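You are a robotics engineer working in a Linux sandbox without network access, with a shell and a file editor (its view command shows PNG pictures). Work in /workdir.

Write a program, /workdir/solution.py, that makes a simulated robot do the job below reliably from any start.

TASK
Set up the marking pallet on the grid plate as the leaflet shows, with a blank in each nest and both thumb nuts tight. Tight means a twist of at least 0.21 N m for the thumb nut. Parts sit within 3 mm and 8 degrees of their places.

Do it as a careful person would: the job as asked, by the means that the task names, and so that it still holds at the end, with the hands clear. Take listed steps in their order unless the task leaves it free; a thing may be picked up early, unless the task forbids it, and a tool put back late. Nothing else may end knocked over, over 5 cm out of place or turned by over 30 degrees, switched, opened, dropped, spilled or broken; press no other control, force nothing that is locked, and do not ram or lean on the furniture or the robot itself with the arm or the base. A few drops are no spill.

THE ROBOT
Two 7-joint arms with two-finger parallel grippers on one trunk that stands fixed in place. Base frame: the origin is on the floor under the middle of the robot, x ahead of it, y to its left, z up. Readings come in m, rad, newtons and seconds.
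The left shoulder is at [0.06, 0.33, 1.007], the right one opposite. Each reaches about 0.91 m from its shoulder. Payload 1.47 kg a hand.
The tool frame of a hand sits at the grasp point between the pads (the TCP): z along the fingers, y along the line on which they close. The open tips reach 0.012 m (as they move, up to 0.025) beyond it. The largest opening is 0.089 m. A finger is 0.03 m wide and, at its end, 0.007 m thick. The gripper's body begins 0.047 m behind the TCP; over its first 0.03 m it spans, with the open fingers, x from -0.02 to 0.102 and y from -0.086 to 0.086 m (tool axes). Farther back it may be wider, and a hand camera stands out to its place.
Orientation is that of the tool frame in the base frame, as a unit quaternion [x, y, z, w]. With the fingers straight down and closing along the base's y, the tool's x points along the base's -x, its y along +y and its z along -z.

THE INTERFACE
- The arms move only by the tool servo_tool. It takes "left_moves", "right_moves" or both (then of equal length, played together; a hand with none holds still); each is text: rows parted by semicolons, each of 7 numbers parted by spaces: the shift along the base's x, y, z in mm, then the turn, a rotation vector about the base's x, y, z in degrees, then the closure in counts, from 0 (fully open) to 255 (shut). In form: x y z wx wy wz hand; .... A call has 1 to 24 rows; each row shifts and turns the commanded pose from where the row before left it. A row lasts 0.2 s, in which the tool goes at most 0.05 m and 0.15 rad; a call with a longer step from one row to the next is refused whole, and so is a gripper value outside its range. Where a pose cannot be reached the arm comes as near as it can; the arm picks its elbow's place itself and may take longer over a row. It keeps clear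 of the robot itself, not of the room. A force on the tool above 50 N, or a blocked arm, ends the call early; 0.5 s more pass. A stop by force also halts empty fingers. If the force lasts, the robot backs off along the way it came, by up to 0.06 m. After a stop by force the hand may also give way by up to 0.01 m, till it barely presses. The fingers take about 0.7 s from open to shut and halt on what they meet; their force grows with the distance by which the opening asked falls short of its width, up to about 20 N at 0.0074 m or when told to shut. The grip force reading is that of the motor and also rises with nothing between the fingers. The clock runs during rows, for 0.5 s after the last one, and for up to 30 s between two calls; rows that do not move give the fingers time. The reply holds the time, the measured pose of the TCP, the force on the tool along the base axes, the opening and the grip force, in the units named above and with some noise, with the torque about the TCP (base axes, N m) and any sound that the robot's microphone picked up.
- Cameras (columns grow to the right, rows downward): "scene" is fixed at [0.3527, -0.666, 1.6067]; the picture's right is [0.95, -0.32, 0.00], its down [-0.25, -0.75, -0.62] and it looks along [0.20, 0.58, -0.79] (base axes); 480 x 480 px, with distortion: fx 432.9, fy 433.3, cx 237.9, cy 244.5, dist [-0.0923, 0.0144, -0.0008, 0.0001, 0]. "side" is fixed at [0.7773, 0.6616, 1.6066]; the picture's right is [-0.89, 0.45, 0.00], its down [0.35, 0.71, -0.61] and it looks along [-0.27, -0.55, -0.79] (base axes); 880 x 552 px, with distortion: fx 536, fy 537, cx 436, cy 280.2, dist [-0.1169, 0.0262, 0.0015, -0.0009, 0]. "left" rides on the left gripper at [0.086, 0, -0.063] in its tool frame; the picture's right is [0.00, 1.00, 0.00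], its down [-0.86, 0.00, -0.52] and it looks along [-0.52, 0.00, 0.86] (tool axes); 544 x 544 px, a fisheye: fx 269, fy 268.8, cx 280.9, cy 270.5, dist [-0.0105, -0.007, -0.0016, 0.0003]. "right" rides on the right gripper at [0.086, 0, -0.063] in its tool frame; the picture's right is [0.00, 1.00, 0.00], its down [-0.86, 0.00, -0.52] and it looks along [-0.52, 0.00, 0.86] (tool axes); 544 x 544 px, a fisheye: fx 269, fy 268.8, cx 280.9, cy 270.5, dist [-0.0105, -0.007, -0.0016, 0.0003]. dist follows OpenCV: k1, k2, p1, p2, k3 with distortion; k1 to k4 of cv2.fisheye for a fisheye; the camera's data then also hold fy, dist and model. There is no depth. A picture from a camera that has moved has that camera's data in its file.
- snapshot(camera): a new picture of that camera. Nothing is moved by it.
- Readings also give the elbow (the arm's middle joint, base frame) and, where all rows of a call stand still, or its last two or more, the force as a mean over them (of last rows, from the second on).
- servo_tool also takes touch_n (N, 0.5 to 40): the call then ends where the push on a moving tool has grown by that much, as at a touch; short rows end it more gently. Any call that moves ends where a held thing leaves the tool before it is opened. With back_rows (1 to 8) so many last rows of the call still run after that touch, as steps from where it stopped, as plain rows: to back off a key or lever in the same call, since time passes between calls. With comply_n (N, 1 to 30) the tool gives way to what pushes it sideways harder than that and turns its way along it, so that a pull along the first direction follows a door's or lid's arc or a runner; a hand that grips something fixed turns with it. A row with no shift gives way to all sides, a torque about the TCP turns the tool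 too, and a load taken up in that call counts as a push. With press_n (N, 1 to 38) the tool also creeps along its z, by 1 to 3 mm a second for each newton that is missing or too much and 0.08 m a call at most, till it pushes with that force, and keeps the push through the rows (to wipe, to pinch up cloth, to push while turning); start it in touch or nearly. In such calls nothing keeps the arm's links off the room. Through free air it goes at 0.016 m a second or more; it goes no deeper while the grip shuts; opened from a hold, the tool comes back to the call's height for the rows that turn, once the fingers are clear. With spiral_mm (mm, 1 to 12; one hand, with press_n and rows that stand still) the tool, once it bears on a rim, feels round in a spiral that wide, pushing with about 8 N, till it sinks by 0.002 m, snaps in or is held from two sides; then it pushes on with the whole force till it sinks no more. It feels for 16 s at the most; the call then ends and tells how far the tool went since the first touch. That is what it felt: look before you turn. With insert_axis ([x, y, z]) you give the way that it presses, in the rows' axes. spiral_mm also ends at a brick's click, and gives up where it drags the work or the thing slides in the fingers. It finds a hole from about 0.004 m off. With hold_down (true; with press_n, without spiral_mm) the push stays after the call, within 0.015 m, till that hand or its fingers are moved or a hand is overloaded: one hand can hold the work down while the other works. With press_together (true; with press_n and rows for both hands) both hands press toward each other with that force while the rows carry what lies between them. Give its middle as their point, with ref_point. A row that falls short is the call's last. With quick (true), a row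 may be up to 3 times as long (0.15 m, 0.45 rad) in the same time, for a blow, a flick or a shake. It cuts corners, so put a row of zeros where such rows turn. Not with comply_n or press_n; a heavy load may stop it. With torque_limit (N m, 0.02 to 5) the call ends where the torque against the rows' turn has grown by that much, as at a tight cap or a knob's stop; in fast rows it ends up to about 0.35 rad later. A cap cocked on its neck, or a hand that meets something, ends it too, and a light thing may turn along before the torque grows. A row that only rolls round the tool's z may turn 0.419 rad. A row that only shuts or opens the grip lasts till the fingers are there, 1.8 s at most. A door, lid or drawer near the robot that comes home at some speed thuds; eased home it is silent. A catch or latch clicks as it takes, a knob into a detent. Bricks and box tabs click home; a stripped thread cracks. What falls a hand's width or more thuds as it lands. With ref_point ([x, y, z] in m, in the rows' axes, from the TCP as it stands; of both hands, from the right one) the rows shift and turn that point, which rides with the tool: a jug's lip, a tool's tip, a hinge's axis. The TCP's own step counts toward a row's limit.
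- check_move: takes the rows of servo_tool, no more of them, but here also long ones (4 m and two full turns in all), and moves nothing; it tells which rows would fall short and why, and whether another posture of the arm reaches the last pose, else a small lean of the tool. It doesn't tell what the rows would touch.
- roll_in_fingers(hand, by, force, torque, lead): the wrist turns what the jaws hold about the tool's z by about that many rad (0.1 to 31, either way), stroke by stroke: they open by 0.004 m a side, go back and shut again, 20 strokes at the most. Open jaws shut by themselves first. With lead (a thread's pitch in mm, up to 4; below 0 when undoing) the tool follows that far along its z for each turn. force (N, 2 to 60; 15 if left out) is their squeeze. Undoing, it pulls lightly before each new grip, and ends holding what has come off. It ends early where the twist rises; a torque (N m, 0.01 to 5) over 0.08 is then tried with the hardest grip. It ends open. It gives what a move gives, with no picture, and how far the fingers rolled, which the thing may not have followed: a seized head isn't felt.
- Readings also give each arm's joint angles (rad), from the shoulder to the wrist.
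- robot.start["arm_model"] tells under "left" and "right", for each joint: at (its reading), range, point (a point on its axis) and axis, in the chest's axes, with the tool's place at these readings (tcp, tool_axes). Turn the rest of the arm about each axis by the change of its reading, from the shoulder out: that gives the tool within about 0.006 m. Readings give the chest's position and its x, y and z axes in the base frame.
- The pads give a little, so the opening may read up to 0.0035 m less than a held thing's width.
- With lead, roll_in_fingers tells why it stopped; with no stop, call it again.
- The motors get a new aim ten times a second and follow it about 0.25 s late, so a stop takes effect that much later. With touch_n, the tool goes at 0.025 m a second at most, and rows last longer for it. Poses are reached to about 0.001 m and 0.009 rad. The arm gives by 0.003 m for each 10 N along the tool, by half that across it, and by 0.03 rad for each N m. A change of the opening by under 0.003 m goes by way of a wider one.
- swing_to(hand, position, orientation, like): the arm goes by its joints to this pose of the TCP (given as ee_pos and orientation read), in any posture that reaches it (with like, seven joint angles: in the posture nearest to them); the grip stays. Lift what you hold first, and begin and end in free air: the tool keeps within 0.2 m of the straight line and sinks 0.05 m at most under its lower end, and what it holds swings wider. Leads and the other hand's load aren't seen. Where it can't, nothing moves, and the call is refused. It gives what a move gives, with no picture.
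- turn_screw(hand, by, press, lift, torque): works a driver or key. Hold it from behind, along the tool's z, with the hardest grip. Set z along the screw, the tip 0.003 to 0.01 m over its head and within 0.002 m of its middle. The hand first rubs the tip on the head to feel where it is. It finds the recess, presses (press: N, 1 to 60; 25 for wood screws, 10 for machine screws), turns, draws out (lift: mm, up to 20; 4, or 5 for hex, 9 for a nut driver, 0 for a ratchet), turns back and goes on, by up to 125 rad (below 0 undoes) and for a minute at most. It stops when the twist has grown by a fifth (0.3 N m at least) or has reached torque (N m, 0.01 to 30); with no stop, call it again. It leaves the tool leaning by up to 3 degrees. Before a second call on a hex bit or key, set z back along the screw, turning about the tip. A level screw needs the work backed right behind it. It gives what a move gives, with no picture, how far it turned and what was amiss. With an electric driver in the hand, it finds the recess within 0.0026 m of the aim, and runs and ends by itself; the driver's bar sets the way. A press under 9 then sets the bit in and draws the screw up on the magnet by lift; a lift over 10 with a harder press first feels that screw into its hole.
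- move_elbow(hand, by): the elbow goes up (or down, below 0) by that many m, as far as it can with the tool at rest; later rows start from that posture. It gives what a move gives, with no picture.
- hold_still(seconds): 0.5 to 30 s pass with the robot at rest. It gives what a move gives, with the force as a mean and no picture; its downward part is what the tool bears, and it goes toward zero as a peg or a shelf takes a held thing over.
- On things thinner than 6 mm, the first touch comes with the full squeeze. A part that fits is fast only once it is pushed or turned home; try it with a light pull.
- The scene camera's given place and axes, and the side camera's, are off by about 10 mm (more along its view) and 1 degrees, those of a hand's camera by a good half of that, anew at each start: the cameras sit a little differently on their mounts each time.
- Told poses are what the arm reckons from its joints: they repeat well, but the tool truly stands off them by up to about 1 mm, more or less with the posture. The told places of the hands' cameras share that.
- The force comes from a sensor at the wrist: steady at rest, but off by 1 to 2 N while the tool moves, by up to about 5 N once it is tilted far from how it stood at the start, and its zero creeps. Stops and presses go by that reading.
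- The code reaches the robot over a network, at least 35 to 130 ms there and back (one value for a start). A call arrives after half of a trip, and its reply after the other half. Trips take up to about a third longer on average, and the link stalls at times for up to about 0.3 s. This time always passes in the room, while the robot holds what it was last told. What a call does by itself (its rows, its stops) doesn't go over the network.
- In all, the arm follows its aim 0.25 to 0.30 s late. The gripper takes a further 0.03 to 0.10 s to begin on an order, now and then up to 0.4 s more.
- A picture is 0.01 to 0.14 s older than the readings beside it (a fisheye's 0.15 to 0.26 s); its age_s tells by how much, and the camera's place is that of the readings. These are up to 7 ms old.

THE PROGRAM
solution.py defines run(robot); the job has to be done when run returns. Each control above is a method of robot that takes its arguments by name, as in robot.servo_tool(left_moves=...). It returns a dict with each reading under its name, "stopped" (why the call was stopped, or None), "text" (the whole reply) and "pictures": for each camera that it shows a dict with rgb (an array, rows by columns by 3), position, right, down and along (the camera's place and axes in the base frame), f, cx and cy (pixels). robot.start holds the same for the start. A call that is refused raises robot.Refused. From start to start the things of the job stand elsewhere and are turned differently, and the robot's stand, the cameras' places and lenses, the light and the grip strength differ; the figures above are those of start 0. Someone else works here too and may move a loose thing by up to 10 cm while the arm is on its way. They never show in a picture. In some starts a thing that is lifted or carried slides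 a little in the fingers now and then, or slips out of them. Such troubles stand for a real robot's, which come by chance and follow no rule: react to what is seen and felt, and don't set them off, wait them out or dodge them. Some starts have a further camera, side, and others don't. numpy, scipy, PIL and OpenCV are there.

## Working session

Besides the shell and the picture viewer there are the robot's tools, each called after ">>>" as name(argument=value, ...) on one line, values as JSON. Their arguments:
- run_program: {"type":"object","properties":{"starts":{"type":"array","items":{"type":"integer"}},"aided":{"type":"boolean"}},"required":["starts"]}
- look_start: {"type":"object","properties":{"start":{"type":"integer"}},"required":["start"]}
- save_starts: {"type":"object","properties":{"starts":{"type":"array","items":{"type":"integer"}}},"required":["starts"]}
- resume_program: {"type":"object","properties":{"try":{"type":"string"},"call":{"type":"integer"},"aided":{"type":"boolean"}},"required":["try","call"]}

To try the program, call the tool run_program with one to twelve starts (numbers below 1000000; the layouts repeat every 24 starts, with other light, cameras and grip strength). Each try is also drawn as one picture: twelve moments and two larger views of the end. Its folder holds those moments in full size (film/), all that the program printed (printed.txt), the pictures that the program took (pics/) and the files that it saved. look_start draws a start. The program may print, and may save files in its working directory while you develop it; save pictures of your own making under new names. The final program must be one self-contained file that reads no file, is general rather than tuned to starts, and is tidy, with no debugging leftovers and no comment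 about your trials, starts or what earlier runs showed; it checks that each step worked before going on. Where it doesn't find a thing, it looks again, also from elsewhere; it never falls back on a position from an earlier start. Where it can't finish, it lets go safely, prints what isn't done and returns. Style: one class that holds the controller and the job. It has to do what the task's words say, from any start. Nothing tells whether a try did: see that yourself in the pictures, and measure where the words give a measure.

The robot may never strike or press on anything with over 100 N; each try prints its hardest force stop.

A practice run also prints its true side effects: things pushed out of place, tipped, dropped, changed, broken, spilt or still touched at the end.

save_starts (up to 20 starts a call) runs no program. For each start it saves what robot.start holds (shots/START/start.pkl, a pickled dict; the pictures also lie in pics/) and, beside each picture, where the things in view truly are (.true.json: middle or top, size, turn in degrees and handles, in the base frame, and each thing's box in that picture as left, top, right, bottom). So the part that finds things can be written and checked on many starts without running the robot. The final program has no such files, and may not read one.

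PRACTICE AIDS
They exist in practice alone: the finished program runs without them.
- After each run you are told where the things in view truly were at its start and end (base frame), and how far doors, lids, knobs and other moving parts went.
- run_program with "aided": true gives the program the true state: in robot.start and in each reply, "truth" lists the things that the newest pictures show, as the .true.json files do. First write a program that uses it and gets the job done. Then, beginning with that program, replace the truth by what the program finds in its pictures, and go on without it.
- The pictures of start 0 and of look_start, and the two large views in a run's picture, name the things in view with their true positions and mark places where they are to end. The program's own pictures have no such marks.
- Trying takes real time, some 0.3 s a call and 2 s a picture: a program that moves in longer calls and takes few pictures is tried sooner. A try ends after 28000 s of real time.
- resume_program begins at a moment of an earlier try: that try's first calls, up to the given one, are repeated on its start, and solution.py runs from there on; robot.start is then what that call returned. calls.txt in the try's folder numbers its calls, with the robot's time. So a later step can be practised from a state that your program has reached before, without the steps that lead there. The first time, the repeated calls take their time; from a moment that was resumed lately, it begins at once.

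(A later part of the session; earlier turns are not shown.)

```bash
cd /workdir && wc -l src/* && cat build.py && cat src/a_head* src/b_const* src/class.py
```

```text
  103 src/a_head.py
  110 src/b_const.py
  162 src/c_vision.py
   20 src/class.py
   27 src/d_hand.py
   70 src/e_plate.py
  143 src/f_search.py
   98 src/g_room.py
  161 src/g_s_plan.py
  153 src/h_motion.py
  132 src/i_survey.py
  133 src/j_work.py
   66 src/k_nut.py
   54 src/l_job.py
   44 src/rec.py
 1476 total
import sys,glob
r=lambda n:open(f'/workdir/src/{n}.py').read()
parts=sorted(f.split('/')[-1][:-3] for f in glob.glob('/workdir/src/[c-q]_*.py'))
s=r('a_head')+r('b_const').rstrip('\n')+'\n\n\n'+r('class')+''.join(r(p) for p in parts).rstrip('\n')+'\n'
if len(sys.argv)>1: s+=r('rec')+open(sys.argv[1]).read()
else: s=''.join(l for l in s.splitlines(True) if not l.rstrip().endswith('# dev')).replace('#final ','')+'\n\ndef run(robot):\n    PalletJob(robot).run()\n'
open('/workdir/solution.py','w').write(s); compile(s,'solution.py','exec'); print(len(s.split('\n')),'lines')
"""Set up the marking pallet on the grid plate as its leaflet shows.

Lengths are in metres and angles in radians.  Poses are 4x4 matrices.  A part's frame has its
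origin in the middle of its foot and z up.  The plate's frame has its origin in the middle of its
top, x to the right and y to the back as seen from the side with the yellow stripe.
"""
from itertools import product
from types import SimpleNamespace as Record

import cv2
import numpy as np
from scipy import ndimage
from scipy.optimize import least_squares
from scipy.spatial import ConvexHull
from scipy.spatial.transform import Rotation

MM = 0.001
DEG = np.pi / 180
UP = np.array([0.0, 0.0, 1.0])
HANDS = ("right", "left")
SIDE = {"right": -1, "left": 1}


def pose(position=(0, 0, 0), yaw=0.0, turn=None):
    """A pose from a position and either a yaw or a rotation vector."""
    result = np.eye(4)
    result[:3, :3] = Rotation.from_rotvec(UP * yaw if turn is None else turn).as_matrix()
    result[:3, 3] = position
    return result


def tool_pose(position, yaw, tilt):
    """The hand's pose with its camera toward yaw and its fingers leaning that way by tilt."""
    out = np.array([np.cos(yaw), np.sin(yaw), 0.0])
    x, z = out * np.cos(tilt) + UP * np.sin(tilt), out * np.sin(tilt) - UP * np.cos(tilt)
    result = pose(position)
    result[:3, :3] = np.column_stack([x, np.cross(z, x), z])
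    return result


def apply(transform, points):
    return np.asarray(points) @ transform[:3, :3].T + transform[:3, 3]


def inverse(transform):
    return np.linalg.inv(transform)


def yaw_of(transform):
    return np.arctan2(transform[1, 0] - transform[0, 1], transform[0, 0] + transform[1, 1])


def wrap(angle, period=2 * np.pi):
    return (angle + period / 2) % period - period / 2


def norm(vectors):
    return np.linalg.norm(vectors, axis=-1)


def ring(diameter, z, at=(0, 0), sides=32):
    """The corners of a level regular polygon, from millimetres."""
    angles = (np.arange(sides) + 0.5) * 2 * np.pi / sides
    return MM * np.column_stack([at[0] + diameter / 2 * np.cos(angles),
                                 at[1] + diameter / 2 * np.sin(angles), np.full(sides, z)])


def rectangle(length, width, z, at=(0, 0)):
    """The corners of a level rectangle, from millimetres."""
    return MM * np.array([(at[0] + i * length / 2, at[1] + j * width / 2, z)
                          for i, j in ((1, 1), (-1, 1), (-1, -1), (1, -1))])


def solid(*outlines):
    """The convex body round some outlines: its corners and its faces' planes."""
    corners = np.vstack(outlines)
    planes = ConvexHull(corners).equations
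    _, distinct = np.unique(planes.round(5), axis=0, return_index=True)
    middle = (corners.min(0) + corners.max(0)) / 2
    return Record(corners=corners, planes=planes[distinct], middle=middle, radius=norm(corners - middle).max())


def cylinder(diameter, low, high, bevel=0.0, at=(0, 0), sides=32):
    narrow = diameter - 2 * bevel
    return solid(ring(narrow, low, at, sides), ring(diameter, low + bevel, at, sides),
                 ring(diameter, high - bevel, at, sides), ring(narrow, high, at, sides))


def box(length, width, low, high, at=(0, 0)):
    return solid(rectangle(length, width, low, at), rectangle(length, width, high, at))


def skin(body, spacing):
    """A convex body's corners and points about so far apart on the lines between them."""
    corners = body.corners
    shares = np.linspace(0, 1, int(norm(np.ptp(corners, axis=0)) / spacing) + 2)[:, None, None, None]
    points = (corners[:, None] * shares + corners[None] * (1 - shares)).reshape(-1, 3)
    depth = (points @ body.planes[:, :3].T + body.planes[:, 3]).max(1)
    points = np.vstack([corners, points[depth > -1e-6]])
    _, distinct = np.unique(np.round(points / spacing), axis=0, return_index=True)
    return points[np.union1d(distinct, np.arange(len(corners)))]


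def kind(solids, marks=(), period=0.0, colour=None, grips=(), two_sided=True, falls=(), merit=0.45):
    """A sort of part.

    solids and marks give its look.  period is its symmetry about z, 0 if it is round.  colour
    bounds its brightness, red over green and green over blue, as logarithms against the bench.
    Each grip is the jaws' direction in degrees, the width, and half the length and the heights of
    the face that they hold.  A two-sided part is the same upside down; falls are the other ways
    it may come to lie, as rotation vectors in degrees.  merit is the likeness that a find must have.
    """
    corners = np.vstack([body.corners for body in solids])
    return Record(solids=solids, marks=marks, period=period, colour=colour, grips=grips, two_sided=two_sided,
                  attitudes=[pose(turn=DEG * np.array(turn)) for turn in ((0, 0, 0), *falls)], corners=corners,
                  height=corners[:, 2].max(), radius=norm(corners[:, :2]).max(),
                  middle=UP * corners[:, 2].max() / 2, merit=merit)


def nest(pocket, colour):
    return kind([box(50, 104, 0, 14)], [ring(11, 14, (0, -40)), ring(11, 14, (0, 40)), pocket], np.pi, colour,
                [(0, 50, 52, 0, 14)], False, [(90, 0, 0), (180, 0, 0)])


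# The hand camera's nominal place in the tool frame; its columns are right, down and along.
CAMERA_MOUNT = np.array([[0, -0.85608, -0.51683, 0.0862], [1, 0, 0, 0],
                         [0, -0.51683, 0.85608, -0.0632], [0, 0, 0, 1]])
BENCH = 0.74
PLATE_TOP = BENCH + 0.020
HOLES = [(25 * i, 40 * j) for i in range(-5, 6) for j in (-1, 0, 1) if j or abs(i) < 5]
STUDS = [(-125, 0), (125, 0)]

GREY = ((-1.1, 3), (-0.12, 0.12), (-0.15, 0.12))
DARK = ((-4, -0.5), (-0.1, 0.12), (-0.15, 0.12))
BLUE = ((-3, 1), (-2, -0.2), (-2, -0.22))
ON_ITS_SIDE = [(90, 0, 0)]
KINDS = {
    "plate": kind([box(290, 124, -16, 0)] + [cylinder(8, 0, 41, 1, at, 12) for at in STUDS],
                  [ring(10.4, 0, at, 16) for at in HOLES], np.pi),
    "leaflet": kind([solid(rectangle(0, 420, 0), rectangle(0, 420, 0, (150, 0)), rectangle(0, 420, 275, (150, 0)))]),
    "pin": kind([cylinder(10, 0, 30, 1.5, sides=24)], colour=GREY, grips=[(0, 10, 0, 1.5, 28.5)], falls=ON_ITS_SIDE,
                merit=0.25),
    "spacer": kind([cylinder(20, 0, 27.5)], [ring(9, 27.5)], colour=BLUE, grips=[(0, 20, 0, 0, 27)], falls=ON_ITS_SIDE),
    "target": kind([cylinder(20, 13, 27, 0.7), cylinder(10, 0, 13, 1.0)], [ring(15, 27), ring(6, 27)],
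                   colour=((-3, 1), (0.28, 1.0), (0.15, 1.0)), grips=[(0, 20, 0, 14, 26)], two_sided=False,
                   falls=[(90, 0, 0), (180, 0, 0)]),
    "nut": kind([cylinder(28, 0, 14, 1.0)], [ring(8, 14)], colour=DARK, grips=[(0, 27.5, 2, 1, 13)], falls=ON_ITS_SIDE),
    "round nest": nest(ring(37, 14), ((-1, 1), (0.04, 0.16), (0.08, 0.3))),
    "oblong nest": nest(rectangle(29, 45, 14), ((0.1, 2), (-0.03, 0.07), (-0.04, 0.07))),
    "hexagon nest": nest(ring(38.1, 14, sides=6), DARK),
    "round blank": kind([cylinder(36, 0, 20, 0.7)], colour=((-3, 1), (0.55, 3), (-0.25, 0.15)),
                        grips=[(0, 36, 0, 1, 19)], falls=ON_ITS_SIDE),
    "oblong blank": kind([box(28, 44, 0, 20)], (), np.pi, BLUE, [(0, 28, 22, 0, 20), (90, 44, 14, 0, 20)],
                         falls=[(90, 0, 0), (0, 90, 0)]),
    "hexagon blank": kind([cylinder(36.95, 0, 20, 0.7, sides=6)], (), np.pi / 3, ((-3, 1), (0.08, 0.38), (0.42, 2)),
                          [(0, 32, 9, 1, 19), (90, 37, 0, 1, 19)], falls=[(0, 90, 0)]),
    "mask": kind([box(284, 44, 0, 6)] + [box(120, 3, 6, 18, (0, y)) for y in (-20.5, 20.5)],
                 [ring(9, 6, at) for at in STUDS] + [rectangle(20, 22, 6, (x, 0)) for x in (-75, 0, 75)], np.pi,
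                 ((-3, 1), (-1.5, -0.18), (0.12, 1)), [(90, 44, 60, 0, 18)], False),
}

IMAGE_CIRCLE = 284
FAINT_EDGE = 0.025
EDGE_NOISE = 0.8
FEWEST_HOLES = 16
WIDE_REACH, NEAR_REACH = (8, 6, 4, 3, 2, 1.5), (4, 3, 2, 1.5)
# The part of the bench that the job takes up: x from, x to, y from, y to.
WORK_AREA = (0.2, 1.0, -0.62, 0.72)

# The arm: shoulder to wrist at full stretch (less a margin), and the wrist's place behind the TCP.
STRETCH = 0.645
WRIST_BACK, WRIST_ASIDE = 0.2468, 0.076
FULL_OPENING = 0.0889
FARTHEST_LOOK = 0.5

# Height maps have cells of 1 mm.  A margin is its width in cells, its height and the cost of entering it.
MAP_CORNER, MAP_SIZE = np.array([0.1, -0.8]), (1000, 1600)
MAP_SPOTS = np.mgrid[0:MAP_SIZE[0]:4, 0:MAP_SIZE[1]:4].reshape(2, -1).T * MM + MAP_CORNER + 1.5 * MM
MARGINS = ((1, 1.5 * MM, np.inf), (3, 2.5 * MM, 1.5), (6, 4.5 * MM, 0.5), (12, 8 * MM, 0.2))
BENCH_COLOUR = ((-0.7, 0.35), (-0.07, 0.07), (-0.08, 0.08))
CLUTTER_LEVELS = (0.002, 0.012, 0.022, 0.034, 0.05, 0.07, 0.095, 0.12)

TILTS = (0, 10, -10, 20, -20, 28, -28, 35, -35, 42, 49, 55, 62)
SKEWS = (10, -10, 20, -20, 30, -30)
PICK_GAPS = (0.016, 0.010, 0.006)
RELEASE_GAPS = (0.007, 0.004)
# Weights on a pose's entries: two poses are alike if they differ by under 1.
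NEARNESS = np.tile([2.5, 2.5, 2.5, 30], 3)

# The leaflet's steps in their order: the kind, its place on the plate in mm, and how deep it goes in.
STEPS = ([("pin", (x, y, -14), 14) for x in (-75, 0, 75) for y in (-40, 40)]
         + [("spacer", (x, 0, 0), 41) for x in (-125, 125)]
         + [("target", (-125, 40, -14), 14), ("target", (125, -40, -14), 14)]
         + [(shape + " nest", (x, 0, 0), 16) for shape, x in (("round", -75), ("oblong", 0), ("hexagon", 75))]
         + [(shape + " blank", (x, 0, 7), 7) for shape, x in (("round", -75), ("oblong", 0), ("hexagon", 75))]
         + [("mask", (0, 0, 27.5), 14)] + [("nut", (x, 0, 34.5), 7) for x in (-125, 125)])
SEARCH_ORDER = ("mask", "round nest", "oblong nest", "hexagon nest", "round blank", "oblong blank", "hexagon blank",
                "target", "spacer", "nut", "pin")
# Where the hands look from at first: x, y, z and the tilt in degrees.
SURVEY_POSES = {hand: ((0.46, inner, 0.91, 8), (0.66, inner, 0.89, 38), (0.68, outer, 0.89, 38), (0.48, outer, 0.91, 8))
                for hand, inner, outer in (("right", -0.10, -0.36), ("left", 0.16, 0.44))}
LINE_OF_SIGHT = np.array([-0.27, 0, 1])
PARKING = (0.42, 0.56, 0.98)
PLAIN_POSTURE = [0.85, -0.4, -0.8, 2.2, -0.3, 1.1, 0.2]
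MOST_ROWS = 24
TRAVEL_ASIDE, TRAVEL_ABOVE = 20, 0.012
GRIP_TOLERANCE = 0.0058
PRESS = 10
SEAT_TOLERANCE = 0.002
THREAD_PITCH, NUT_RUN = 1.25 * MM, 7 * MM
MOST_TURNING = 56
TIGHT, JUST_TIGHT = 0.26, 0.23
MOST_ATTEMPTS = 14
class PalletJob:
    """Finds the parts with the hand cameras and builds the pallet with both arms.

    A step that goes wrong raises RuntimeError; the part is then looked for or gripped anew.
    """

    def __init__(self, robot):
        self.robot = robot
        self.now = robot.start
        chest, axes = np.array(self.now["chest position"]), np.array(self.now["chest axes"])
        self.shoulder = {hand: chest + self.now["arm_model"][hand]["point"][0] @ axes for hand in HANDS}
        self.mount = {hand: CAMERA_MOUNT for hand in HANDS}
        self.closure = {hand: 0 for hand in HANDS}
        self.refused = {hand: [] for hand in HANDS}
        self.hand_shapes = {}
        self.busy = None
        self.load = None
        self.plate = self.leaflet = self.bench = None
        self.parts = []
        self.clutter = np.full(MAP_SIZE, BENCH, np.float32)
```

```bash
cd /workdir && cat src/c_vision* src/d_hand* src/e_plate*
```

```text
    # ------------------------------------------------------------------ pictures and outlines

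    def make_view(self, hand, picture):
        """A hand camera's picture together with the tool's pose at that moment."""
        tool = pose(self.now[hand + "_ee_pos"])
        axes = np.column_stack([picture[name] for name in ("right", "down", "along")])
        tool[:3, :3] = Rotation.from_matrix(axes @ CAMERA_MOUNT[:3, :3].T).as_matrix()
        image = cv2.GaussianBlur(picture["rgb"].astype(np.float32), (0, 0), 0.6)
        return Record(hand=hand, tool=tool, image=image, tints=None, grain=None, opening=self.now[hand + "_opening"],
                      focal=np.array([picture["f"], picture["fy"]]), dist=picture["dist"],
                      centre=np.array([picture["cx"], picture["cy"]]))

    def camera(self, view):
        return view.tool @ self.mount[view.hand]

    def project(self, view, points):
        """The pixels of points of the base frame in a fisheye view."""
        seen = apply(inverse(self.camera(view)), points)
        radius = np.hypot(seen[..., 0], seen[..., 1]) + 1e-9
        angle = np.arctan2(radius, seen[..., 2])
        bent = angle * np.polyval([*view.dist[::-1], 1.0], np.minimum(angle, 1.3) ** 2)
        return seen[..., :2] * (bent / radius)[..., None] * view.focal + view.centre

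    @staticmethod
    def sample(image, pixels):
        count = pixels.size // 2
        rows = np.zeros((count // 256 + 1, 256, 2), np.float32)
        rows.reshape(-1, 2)[:count] = pixels.reshape(-1, 2)
        values = cv2.remap(image, rows, None, cv2.INTER_LINEAR).reshape(-1, *image.shape[2:])
        return values[:count].reshape(pixels.shape[:-1] + image.shape[2:])

    def in_frame(self, view, points):
        pixels = self.project(view, points)
        inside = (pixels > 8).all(-1) & (pixels < np.array(view.image.shape[1::-1]) - 9).all(-1)
        return inside & (norm(pixels - view.centre) < IMAGE_CIRCLE)

    @staticmethod
    def hidden(eye, points, body, margin=0.0):
        """Which of the points a convex body hides from the eye, all in the body's frame."""
        normals, offsets = body.planes[:, :3], body.planes[:, 3]
        at_eye = normals @ eye + offsets - margin * np.hypot(normals[:, 0], normals[:, 1])
        rays = points - eye
        rate = rays @ normals.T
        crossing = -at_eye / np.where(np.abs(rate) < 1e-12, 1e-12, rate)
        enter = np.where(rate <= -1e-12, crossing, 0.0).max(1)
        leave = np.where(rate > -1e-12, crossing, np.inf).min(1)
        return enter < np.minimum(leave, 1 - 1.5 * MM / norm(rays))

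    def visible(self, view, points, others=()):
        """Which of the points are in the picture, not behind the hand or one of the others."""
        eye = self.camera(view)[:3, 3]
        seen = self.in_frame(view, points)
        rays = (points - eye) / norm(points - eye)[:, None]
        blockers = [(view.tool, self.hand_shape(view.opening).solids)]
        for place, bodies in blockers + [(part.pose, KINDS[part.kind].solids) for part in others]:
            back = inverse(place)
            for body in bodies:
                toward = apply(place, body.middle) - eye
                near = seen & (np.abs(rays @ toward) ** 2 > toward @ toward - (body.radius + 3 * MM) ** 2)
                if near.any():
                    seen[near] = ~self.hidden(apply(back, eye), apply(back, points[near]), body, 1.2 * MM)
        return seen

    def outline(self, view, name, place, others=(), spacing=2.0):
        """Visible points on a part's silhouette and marks, with their tangents, in its frame."""
        shape = KINDS[name]
        to_camera = inverse(self.camera(view)) @ place
        eye = inverse(to_camera)[:3, 3]
        toward = np.linalg.svd([shape.middle - eye])[2][::-1]
        toward[2] *= np.sign(toward[2] @ (shape.middle - eye))
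        loops = []
        for body in shape.solids:
            rays = (body.corners - eye) @ toward.T
            flat = (rays[:, :2] / np.maximum(rays[:, 2:], MM)).astype(np.float32)
            loops.append(body.corners[cv2.convexHull(flat, returnPoints=False)[:, 0]])
        loops += [mark for mark in shape.marks if eye[2] > mark[0, 2] + 0.2 * norm(eye)]
        points, tangents, numbers = [], [], []
        for number, corners in enumerate(loops):
            closed = np.vstack([corners, corners[:1]])
            run = np.concatenate([[0], np.cumsum(norm(np.diff(apply(to_camera, closed) / norm(closed - eye)[:, None], axis=0)))])
            count = max(8, int(run[-1] * view.focal[0] / spacing))
            stations = (np.arange(count) + 0.5) * run[-1] / count
            on_loop = np.column_stack([np.interp(stations, run, closed[:, axis]) for axis in range(3)])
            along = np.roll(on_loop, -1, 0) - np.roll(on_loop, 1, 0)
            points.append(on_loop)
            tangents.append(along / norm(along)[:, None])
            numbers.append(np.full(count, number))
        points, tangents, numbers = np.vstack(points), np.vstack(tangents), np.concatenate(numbers)
        seen = self.visible(view, apply(place, points), others)
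        for number, body in enumerate(shape.solids):
            seen &= (numbers == number) | ~self.hidden(eye, points, body)
        return Record(view=view, points=points[seen], tangents=tangents[seen], loops=numbers[seen], share=seen.mean())

    def across(self, line, place):
        """An outline's pixels and the directions across it in the picture."""
        pixels = self.project(line.view, apply(place, line.points))
        ahead = self.project(line.view, apply(place, line.points + 1e-4 * line.tangents)) - pixels
        return pixels, ahead[:, ::-1] * (1, -1) / (norm(ahead)[:, None] + 1e-12)

    def contrast(self, line, pixels, normals, offsets):
        """The relative contrast across an outline at these offsets, evened out along it."""
        profiles = self.sample(line.view.image, pixels[:, None] + offsets[:, None] * normals[:, None])
        joined = (norm(np.diff(pixels, axis=0)) < 5) & (np.diff(line.loops) == 0)
        for _ in range(3):
            flow = np.diff(profiles, axis=0) * joined[:, None, None] / 3
            profiles[:-1] += flow
            profiles[1:] -= flow
        slope = norm(np.gradient(profiles, offsets, axis=1)) / np.sqrt(3)
        return slope / (profiles.mean((1, 2))[:, None] + 12)

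    def find_edges(self, line, place, reach):
        """For each point of an outline: the likeliest edge's pixel, its direction and weight."""
        pixels, normals = self.across(line, place)
        offsets = np.arange(-np.ceil(reach) - 1.5, np.ceil(reach) + 1.6, 0.5)
        strength = self.contrast(line, pixels, normals, offsets)
        inner = strength[:, 1:-1]
        peaks = (inner >= strength[:, :-2]) & (inner > strength[:, 2:])
        merit = peaks * np.sqrt(inner) * np.exp(-0.5 * (offsets[1:-1] / reach) ** 2)
        rows, best = np.arange(len(pixels)), merit.argmax(1) + 1
        before, peak, after = (strength[rows, best + step] for step in (-1, 0, 1))
        shift = offsets[best] + 0.25 * np.clip((before - after) / np.minimum(before - 2 * peak + after, -1e-9), -1, 1)
        weight = (merit.max(1) > 0) * peak ** 2 / (peak ** 2 + FAINT_EDGE ** 2)
        return pixels + shift[:, None] * normals, normals, weight, shift

    def fit(self, views, name, place, spread, others=(), reaches=(4, 3, 2, 1.5), axes=np.eye(3), pivot=(0, 0, 0)):
        """Move a part's pose until its outlines lie on the edges in the views."""
        spread = np.array(spread, float)
        free = np.flatnonzero(spread)
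        frame = pose(apply(place, pivot))
        frame[:3, :3] = axes
        start = inverse(frame) @ place

        def moved(change):
            return frame @ pose(change[:3], turn=change[3:]) @ start

        change, support, count, information = np.zeros(6), 0.0, 0, np.eye(len(free))
        for reach in reaches:
            lines = [self.outline(view, name, moved(change), others) for view in views]
            lines = [line for line in lines if len(line.points) > 7]
            if not lines:
                break
            edges = [self.find_edges(line, moved(change), reach) for line in lines]
            weight = np.concatenate([edge[2] for edge in edges])

            def misfit(change):
                trial = moved(change)
                return np.concatenate([((self.project(line.view, apply(trial, line.points)) - edge[0]) * edge[1]).sum(1)
                                       for line, edge in zip(lines, edges)])

            error = misfit(change)
            slopes = np.column_stack([(misfit(change + 1e-6 * np.eye(6)[i]) - error) / 1e-6 for i in free]) * spread[free]
            step = np.zeros(len(free))
            for _ in range(6):
                trust = weight / (1 + ((error + slopes @ step) / (0.35 * reach)) ** 2) ** 2 / EDGE_NOISE ** 2
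                information = slopes.T @ (trust[:, None] * slopes) + np.eye(len(free))
                step = -np.linalg.solve(information, slopes.T @ (trust * error) + change[free] / spread[free])
            change[free] += step * spread[free]
            support, count = np.mean(weight * np.exp(-0.5 * ((error + slopes @ step) / 0.8) ** 2)), len(error)
        doubt = np.zeros(6)
        doubt[free] = np.sqrt(np.diag(np.linalg.inv(information))) * spread[free]
        return Record(pose=moved(change), change=change, doubt=doubt, support=support, count=count)

    # ------------------------------------------------------------------ the hand's own shape

    @staticmethod
    def tip_length(opening):
        """How far the finger tips reach beyond the TCP; the fingers swing on 55 mm links."""
        return np.sqrt(0.055 ** 2 - (opening / 2 - 0.009) ** 2) - 0.030

    def hand_shape(self, opening):
        """The hand in the tool frame: what its camera can see of it, and points all over it."""
        width = round(opening / MM)
        if width not in self.hand_shapes:
            half, tip = width / 2, self.tip_length(width * MM) / MM
            fingers, knuckles = [], []
            for side in (-1, 1):
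                fingers += [box(31, 7, tip - 16, tip, (0, side * (half + 3.5))),
                            box(31, 11.5, tip - 42, tip - 14.5, (0, side * (half + 5.75)))]
                knuckles += [solid(rectangle(32, 15, tip - 38, (0, side * (half + 7.5))),
                                   rectangle(34, 44, tip - 76, (0, side * (half + 22))),
                                   rectangle(30, 48, -85, (0, side * 24)))]
            body = solid(rectangle(48, 98, -45), rectangle(76, 92, -150))
            rest = [box(90, 90, -250, -150), box(30, 34, -116, -75, (-46, 0)), box(42, 32, -100, -56, (93, 0))]
            points = [skin(part, 4 * MM) for part in fingers] + [skin(part, 8 * MM) for part in knuckles]
            points += [skin(part, 14 * MM) for part in [body] + rest]
            self.hand_shapes[width] = Record(solids=fingers + knuckles + [body], points=np.vstack(points),
                                             tips=np.vstack([part.corners for part in fingers[::2]]))
        return self.hand_shapes[width]

    # ------------------------------------------------------------------ the plate and the cameras

    def spot_plate(self, view):
        """The bare plate's pose from the grid of dark holes in one view, or None."""
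        eye, ticks = self.camera(view)[:3, 3], np.arange(-0.4, 0.4, MM)
        x, y = np.meshgrid(eye[0] + ticks, eye[1] + ticks)
        grey = self.sample(view.image, self.project(view, np.dstack([x, y, np.full(x.shape, PLATE_TOP)]))).mean(2)
        around = cv2.morphologyEx(grey, cv2.MORPH_CLOSE, cv2.getStructuringElement(cv2.MORPH_ELLIPSE, (19, 19)))
        _, _, sizes, middles = cv2.connectedComponentsWithStats((grey < 0.6 * around).astype(np.uint8))
        round_spots = (sizes[:, 4] > 30) & (sizes[:, 2:4].max(1) < 18) & (sizes[:, 4] > 0.5 * sizes[:, 2:4].max(1) ** 2)
        holes = (middles[round_spots] * MM + ticks[0]) @ (1, 1j)
        grid = MM * np.array(HOLES) @ (1, 1j)
        best, best_count = None, FEWEST_HOLES - 1
        for first, second in np.argwhere(np.triu(np.abs(np.abs(holes[:, None] - holes) - 0.077) < 0.015)):
            unit = (holes[second] - holes[first]) / 0.075
            local = (holes - holes[first]) / unit
            local = local[np.hypot(wrap(local.real, 0.025), wrap(local.imag, 0.04)) < 3.5 * MM]
            if len(local) > best_count:
                counts = (np.abs(local[:, None] + grid[:, None, None] - grid).min(2) < 3.5 * MM).sum(1)
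                if counts.max() > best_count:
                    best, best_count = (holes[first] - grid[counts.argmax()] * unit, unit), counts.max()
        if best is None:
            return None
        middle, unit = best
        guess = pose(eye + np.array([middle.real, middle.imag, PLATE_TOP - eye[2]]) / abs(unit), np.angle(unit))
        fits = [self.fit([view], "plate", guess @ pose((0.025 * columns, 0, 0)), [0.01] * 3 + [0.03] * 3, reaches=WIDE_REACH)
                for columns in ((0,) if best_count > 28 else (-1, 0, 1))]
        best = max(fits, key=lambda fit: fit.support)
        return best if best.support > 0.6 else None

    def calibrate(self, sightings):
        """Correct the cameras' mounts so that all sightings agree on one level plate."""
        corners = rectangle(250, 80, 0)

        def unpack(values):
            mounts = {hand: CAMERA_MOUNT @ pose(values[6 * i:6 * i + 3], turn=values[6 * i + 3:6 * i + 6])
                      for i, hand in enumerate(HANDS)}
            return mounts, pose(values[12:15], values[15])

        def misfit(values):
            mounts, plate = unpack(values)
            errors = [values[:12] / np.tile([0.006, 0.006, 0.012] + [0.015] * 3, 2), (values[14:15] - PLATE_TOP) / (0.3 * MM)]
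            for view, in_camera in sightings:
                seen = view.tool @ mounts[view.hand] @ in_camera
                half_turns = np.round((yaw_of(seen) - yaw_of(plate)) / np.pi)
                error = apply(seen, corners) - apply(plate @ pose(yaw=np.pi * half_turns), corners)
                error /= 0.4 * MM * max(1.0, norm(in_camera[:3, 3]) / 0.18) ** 2
                errors += [error.mean(0), (error - error.mean(0)).ravel()]
            return np.concatenate(errors)

        view, in_camera = min(sightings, key=lambda sighting: norm(sighting[1][:3, 3]))
        first = self.camera(view) @ in_camera
        result = least_squares(misfit, [0] * 12 + [*first[:3, 3], yaw_of(first)], x_scale=MM, loss="cauchy", f_scale=3)
        self.mount, plate = unpack(result.x)
        return plate

    def stripe_evidence(self, views, plate):
        """Above 0 if the yellow stripe is on the plate's front, below 0 if it is on its back."""
        evidence = 0.0
        for sign in (1, -1):
            points = apply(plate, [(x, -0.0635 * sign, -0.008) for x in np.linspace(-0.05, 0.05, 21)])
            for view in views:
                seen = self.visible(view, points, [Record(kind="plate", pose=plate)])
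                if seen.sum() > 5:
                    pixels = self.project(view, points[seen])
                    height = norm(self.project(view, points[seen] + 0.008 * UP) - pixels).mean()
                    yellow = np.median(self.sample(self.tints(view), pixels) @ (0, 0.5, 1))
                    evidence += sign * np.clip(height - 1.5, 0, 4) * np.clip((yellow - 0.3) / 0.25, -1, 1)
        return evidence
```

```bash
cd /workdir && cat src/f_search* src/g_room* 
```

```text
    # ------------------------------------------------------------------ finding things

    def tints(self, view):
        """The view's brightness, red over green and green over blue, as logarithms against the bench."""
        if view.tints is None:
            logs = np.log(view.image + 4) @ np.float32([[1 / 3, 1, 0], [1 / 3, -1, 1], [1 / 3, 0, -1]])
            spots = np.mgrid[0.3:0.9:0.01, -0.55:0.55:0.01, BENCH:1:1].reshape(3, -1).T
            spots = spots[self.visible(view, spots)]
            colours = self.sample(logs, self.project(view, spots))
            weights = norm(spots - self.camera(view)[:3, 3]) ** -1.0
            alike = np.exp(-norm((colours[::7, None] - colours) / (0.2, 0.04, 0.04)) ** 2) * weights
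            commonest = alike[alike.sum(1).argmax()]
            view.tints = logs - np.float32(commonest @ colours / commonest.sum())
        return view.tints

    def grain(self, view):
        """Per pixel: how plainly an edge runs there, and the cosine and sine of twice its normal."""
        if view.grain is None:
            down, right = np.gradient(self.tints(view) * np.float32([1, 0.5, 0.5]), axis=(0, 1))
            tensor = np.stack([right ** 2 + down ** 2, right ** 2 - down ** 2, 2 * right * down], 2).sum(3)
            tensor = cv2.GaussianBlur(tensor, (0, 0), 0.8)
            view.grain = tensor / (tensor[..., :1] + FAINT_EDGE ** 2)
        return view.grain

    @staticmethod
    def has_colour(tints, colour):
        low, high = np.transpose(colour)
        return ((tints > low) & (tints < high)).all(-1).astype(np.float32)

    def seeds(self, views, name, area, level, others):
        """Places on a level where all views show something like this kind of part, best first."""
        shape = KINDS[name]
        cell = min(4 * MM, shape.radius / 2)
        grid = np.mgrid[area[0]:area[1]:cell, area[2]:area[3]:cell]
        points = np.column_stack([*grid.reshape(2, -1), np.full(grid[0].size, level)])
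        total, weights = np.zeros(len(points)), np.full(len(points), 1e-3)
        for view in views:
            appeal = self.has_colour(self.tints(view), shape.colour)
            if name == "pin":
                grain = cv2.GaussianBlur(self.grain(view), (0, 0), 3)
                appeal = cv2.erode(appeal, np.ones((5, 5))) * (grain[..., 0] - norm(grain[..., 1:]))
                appeal *= np.clip(1 - cv2.GaussianBlur(grain[..., 0], (0, 0), 12), 0, 1)
            distance = norm(points - self.camera(view)[:3, 3])
            seen = distance < FARTHEST_LOOK
            seen[seen] = self.visible(view, points[seen], others)
            total[seen] += self.sample(cv2.blur(appeal, (3, 3)), self.project(view, points[seen])) / distance[seen] ** 2
            weights[seen] += 1 / distance[seen] ** 2
        appeal, size = (total / weights).reshape(grid[0].shape), max(0.5 * shape.radius, 4 * MM) / cell
        appeal = ndimage.gaussian_filter(appeal, size) - 0.7 * ndimage.gaussian_filter(appeal, 3 * size)
        peaks = np.flatnonzero((appeal == ndimage.maximum_filter(appeal, int(2 * size) + 3)) & (appeal > 0.02))
        return points[peaks[np.argsort(-appeal.flat[peaks])]]

    def best_views(self, views, point, others, count=3):
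        """The nearest views that show a place well."""
        probes = point + 0.012 * np.array([(0, 0, 0), (1, 1, 0), (1, -1, 0), (-1, 1, 0), (-1, -1, 0)])
        distances = [norm(point - self.camera(view)[:3, 3]) / (self.visible(view, probes, others).mean() ** 2 + 1e-6)
                     for view in views]
        limit = min(FARTHEST_LOOK, 2 * min(distances))
        return [views[index] for index in np.argsort(distances)[:count] if distances[index] < limit]

    def likeness(self, views, name, place, others=(), shifts=np.zeros((1, 3)), spacing=2.0):
        """From 0 to 1, how well the views show the part at a pose, for each of some shifts of it."""
        shape, total, count = KINDS[name], np.zeros(len(shifts)), 10.0
        for view in views:
            line = self.outline(view, name, place, others, spacing)
            if len(line.points) < 6:
                continue
            pixels, normals = self.across(line, place)
            middle = apply(place, shape.middle)
            inward = normals * np.sign(((self.project(view, middle) - pixels) * normals).sum(1))[:, None]
            pixels = pixels + (self.project(view, middle + shifts) - self.project(view, middle))[:, None]
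            double = np.column_stack([normals[:, 0] ** 2 - normals[:, 1] ** 2, 2 * normals.prod(1)])
            merit = (self.sample(self.grain(view), pixels)[..., 1:] * double).sum(2)
            rim = line.loops == 0
            inside, outside = (self.has_colour(self.sample(self.tints(view), (pixels + step * inward)[:, rim]), shape.colour)
                               for step in (2.0, -4.0))
            if name == "pin":
                outside = self.sample(self.grain(view), (pixels - 6 * inward)[:, rim])[..., 0]
            colour = np.clip(inside.mean(1) / 0.6, 0, 1) * (1 - 0.7 * outside.mean(1))
            total += merit.sum(1) * (0.2 + 0.8 * colour)
            count += len(line.points) / np.sqrt(line.share)
        return total / count

    @staticmethod
    def resting(name, attitude, spot, yaw, floor):
        """The pose of a part that lies in some attitude with its middle over a spot."""
        turned = pose(yaw=yaw) @ attitude
        middle = apply(turned, KINDS[name].middle)
        return pose([*(spot[:2] - middle[:2]), floor - apply(turned, KINDS[name].corners)[:, 2].min()]) @ turned

    def refine(self, views, name, place, others, spread=4 * MM, reaches=(4, 3, 2, 1.5)):
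        """Fit a part that rests on something level, and judge the result."""
        shape = KINDS[name]
        turns = 0.06 if shape.period or abs(place[2, 2]) < 0.9 else 0
        place = self.fit(views, name, place, [spread, spread, 0, 0, 0, turns], others, reaches, pivot=shape.middle).pose
        return Record(kind=name, pose=place, merit=self.likeness(views, name, place, others)[0])

    def search(self, views, name, others, area=WORK_AREA, floor=BENCH, fallen=False, tries=8):
        """Everything that looks like this kind of part in an area, best first."""
        shape, found = KINDS[name], []
        span = max(0.012, 0.4 * shape.radius) if not fallen else max(0.02, 0.5 * shape.radius)
        step = max(1.5 * MM, span / 12)
        level = 0.027 if name == "pin" and not fallen else min(0.7 * shape.height, shape.radius * 1.5, 0.016)
        shifts = np.mgrid[-span:span:step, -span:span:step, 0:1].reshape(3, -1).T
        seeds = self.seeds(views, name, area, floor + level, others)
        for seed in seeds[np.abs(self.height_map(others)[self.cells(seeds)] - floor) < 3 * MM][:tries]:
            near = [part for part in others if self.apart(part, seed) < 0.1 + shape.radius]
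            chosen, guesses = self.best_views(views, seed, near), []
            for attitude in shape.attitudes if fallen else shape.attitudes[:1]:
                period = shape.period if abs(attitude[2, 2]) > 0.9 else np.pi * (1 if shape.two_sided else 2)
                for yaw in np.arange(0, period + 1e-6, min(0.2, 0.006 / shape.radius)):
                    place = self.resting(name, attitude, seed, yaw, floor)
                    merits = self.likeness(chosen[:2], name, place, near, shifts, 4.0)
                    guesses.append((merits.max(), pose(shifts[merits.argmax()]) @ place))
            guesses = sorted(guesses, key=lambda guess: -guess[0])[:3]
            parts = [self.refine(chosen, name, place, near) for merit, place in guesses if merit > 0.08]
            found += sorted(parts, key=lambda part: -part.merit)[:1]
        found.sort(key=lambda part: -part.merit)
        return [part for index, part in enumerate(found)
                if all(self.apart(rival, apply(part.pose, shape.middle)) > 2 * MM for rival in found[:index])]

    @staticmethod
    def apart(part, point):
        """Roughly how far a point is from a part's surface."""
        local = apply(inverse(part.pose), point)
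        return min((body.planes[:, :3] @ local + body.planes[:, 3]).max() for body in KINDS[part.kind].solids)

    def find_leaflet(self, views):
        """The leaning board with the leaflet, by its bright lower edge and sides."""
        slope = np.array([np.cos(57 * DEG), 0, np.sin(57 * DEG)])
        border = [(0.008 * slope + (0, y, 0), slope) for y in np.linspace(-0.2, 0.2, 14)]
        border += [(up * slope + (0, side * 0.21, 0), (0, -side, 0)) for side in (-1, 1) for up in np.linspace(0.02, 0.2, 7)]
        edge, inward = (np.array(column) for column in zip(*border))
        places = np.mgrid[0.55:1.05:0.005, -0.3:0.4:0.005, BENCH:1:1].reshape(3, -1).T
        merit = np.zeros(len(places))
        for view in views:
            points = (places[:, None] + edge).reshape(-1, 3)
            bright = np.clip(self.tints(view) @ np.float32([1, 2, 2]), 0, 0.4)
            inside, outside = (self.sample(bright, self.project(view, points + np.tile(step * inward, (len(places), 1))))
                               for step in (0.006, -0.012))
            merit += ((inside - outside) * self.visible(view, points)).reshape(len(places), -1).sum(1)
        return Record(kind="leaflet", pose=pose(places[merit.argmax()]))


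    # ------------------------------------------------------------------ what stands where

    def things(self, *without):
        """Everything whose place is known."""
        return [thing for thing in [self.plate, self.leaflet] + self.parts
                if thing is not None and thing.pose is not None and not any(thing is other for other in without)]

    @staticmethod
    def cells(points):
        """The cells of the height maps under some points."""
        index = np.clip((points[..., :2] - MAP_CORNER) / MM + 0.5, 0, np.array(MAP_SIZE) - 1).astype(int)
        return index[..., 0], index[..., 1]

    def height_map(self, things):
        top = np.full(MAP_SIZE, BENCH, np.float32)
        for thing in things:
            for body in KINDS[thing.kind].solids:
                rows, columns = self.cells(apply(thing.pose, body.corners))
                patch = np.s_[rows.min():rows.max() + 1, columns.min():columns.max() + 1]
                spots = np.moveaxis(np.mgrid[patch], 0, -1) * MM + MAP_CORNER
                planes = body.planes @ inverse(thing.pose)
                rise = np.where(np.abs(planes[:, 2]) < 1e-6, 1e-6, planes[:, 2])
                levels = -(spots @ planes[:, :2].T + planes[:, 3]) / rise
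                upper, lower = levels[..., rise > 0].min(-1), levels[..., rise < 0].max(-1)
                top[patch] = np.maximum(top[patch], np.where(upper >= lower, upper, BENCH))
        return top

    @staticmethod
    def widened(top, millimetres):
        return cv2.dilate(top, cv2.getStructuringElement(cv2.MORPH_ELLIPSE, (2 * millimetres + 1,) * 2))

    def room(self, part=None):
        """Height maps with ever wider margins round all but this part, each with a cost for going under it."""
        top = self.height_map(self.things(part))
        layers = [(self.widened(top, aside) + above, cost) for aside, above, cost in MARGINS]
        return layers + [(self.widened(self.height_map([self.leaflet]), 15), 3.0), (self.clutter, 3.0),
                         (self.widened(self.clutter, 6), 0.5)]

    def crowding(self, room, points):
        """The cost of each set of points, by the margins that it enters."""
        cells = self.cells(points)
        return sum(np.where((points[..., 2] < top[cells]).any(-1), cost, 0.0) for top, cost in room)

    def sort_pixels(self, view):
        """Per pixel: whether it shows plain bench, and whether it shows something known."""
        plain = self.has_colour(self.tints(view), BENCH_COLOUR) * (cv2.blur(self.grain(view)[..., 0], (3, 3)) < 0.6)
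        known = np.zeros(plain.shape, np.uint8)
        for thing in self.things():
            for body in KINDS[thing.kind].solids:
                corners = body.corners[::1 + len(body.corners) // 24]
                points = apply(thing.pose, np.linspace(corners[:, None], corners[None], 5).reshape(-1, 3))
                pixels = self.project(view, points[self.in_frame(view, points)])
                if len(pixels):
                    cv2.fillConvexPoly(known, cv2.convexHull(pixels.astype(np.int32)), 1)
        return np.dstack([plain, self.widened(known, 7)]).astype(np.float32)

    def map_clutter(self, views):
        """How high unknown things may stand: up to the lowest level at which the views show none."""
        things = self.things()
        self.bench = ConvexHull(np.vstack([apply(thing.pose, KINDS[thing.kind].corners)[:, :2]
                                           for thing in things if thing is not self.leaflet]))
        top, sorted_pixels = np.full(len(MAP_SPOTS), BENCH, np.float32), [self.sort_pixels(view) for view in views]
        bare = self.widened(self.height_map(things), 4)[self.cells(MAP_SPOTS)] < BENCH + MM
        unknown = np.flatnonzero(bare & (MAP_SPOTS[:, 0] > self.bench.min_bound[0] - 0.015))
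        for level, next_level in zip(CLUTTER_LEVELS, CLUTTER_LEVELS[1:]):
            points = np.column_stack([MAP_SPOTS[unknown], np.full(len(unknown), BENCH + level)])
            free, explained, strange = np.zeros((3, len(points)), bool)
            for view, pixels in zip(views, sorted_pixels):
                seen = ~free & (norm(points - self.camera(view)[:3, 3]) < FARTHEST_LOOK)
                seen[seen] = self.visible(view, points[seen], things)
                plain, known = self.sample(pixels, self.project(view, points[seen])).T > 0.9
                free[seen] |= plain
                explained[seen] |= known
                strange[seen] |= ~known
            unknown = unknown[~free & (strange | ~explained)]
            top[unknown] = BENCH + next_level
        top = cv2.morphologyEx(top.reshape(MAP_SIZE[0] // 4, -1), cv2.MORPH_OPEN, np.ones((3, 3)))
        self.clutter = top.repeat(4, 0).repeat(4, 1)

    def free_spots(self, part, near):
        """Some well spaced places on the bare bench, with a cost for being far, cramped or hard to reach."""
        bare = np.maximum(self.height_map(self.things(part)), self.clutter)[::4, ::4] < BENCH + MM
        inside = -(MAP_SPOTS @ self.bench.equations[:, :2].T + self.bench.equations[:, 2]).max(1)
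        space = np.minimum(4 * MM * ndimage.distance_transform_edt(bare).ravel(), inside + 0.02) - KINDS[part.kind].radius
        distance = norm(MAP_SPOTS - self.shoulder[self.finisher(part)][:2])
        costs = (2 * norm(MAP_SPOTS - near[:2]) + 30 * np.maximum(0.06 - space, 0)
                 + 20 * np.maximum(np.abs(distance - 0.5) - 0.13, 0) + np.where(space > 0.01, 0, np.inf))
        chosen = []
        while len(chosen) < 10 and np.isfinite(costs.min()):
            chosen.append((MAP_SPOTS[costs.argmin()], costs.min()))
            costs[norm(MAP_SPOTS - chosen[-1][0]) < 0.06] = np.inf
        return chosen

    def finisher(self, part):
        """The hand that is nearer to a part's seat."""
        seat = apply(self.plate.pose, part.seat[:3, 3])
        return min(HANDS, key=lambda hand: norm(seat - self.shoulder[hand]))
```

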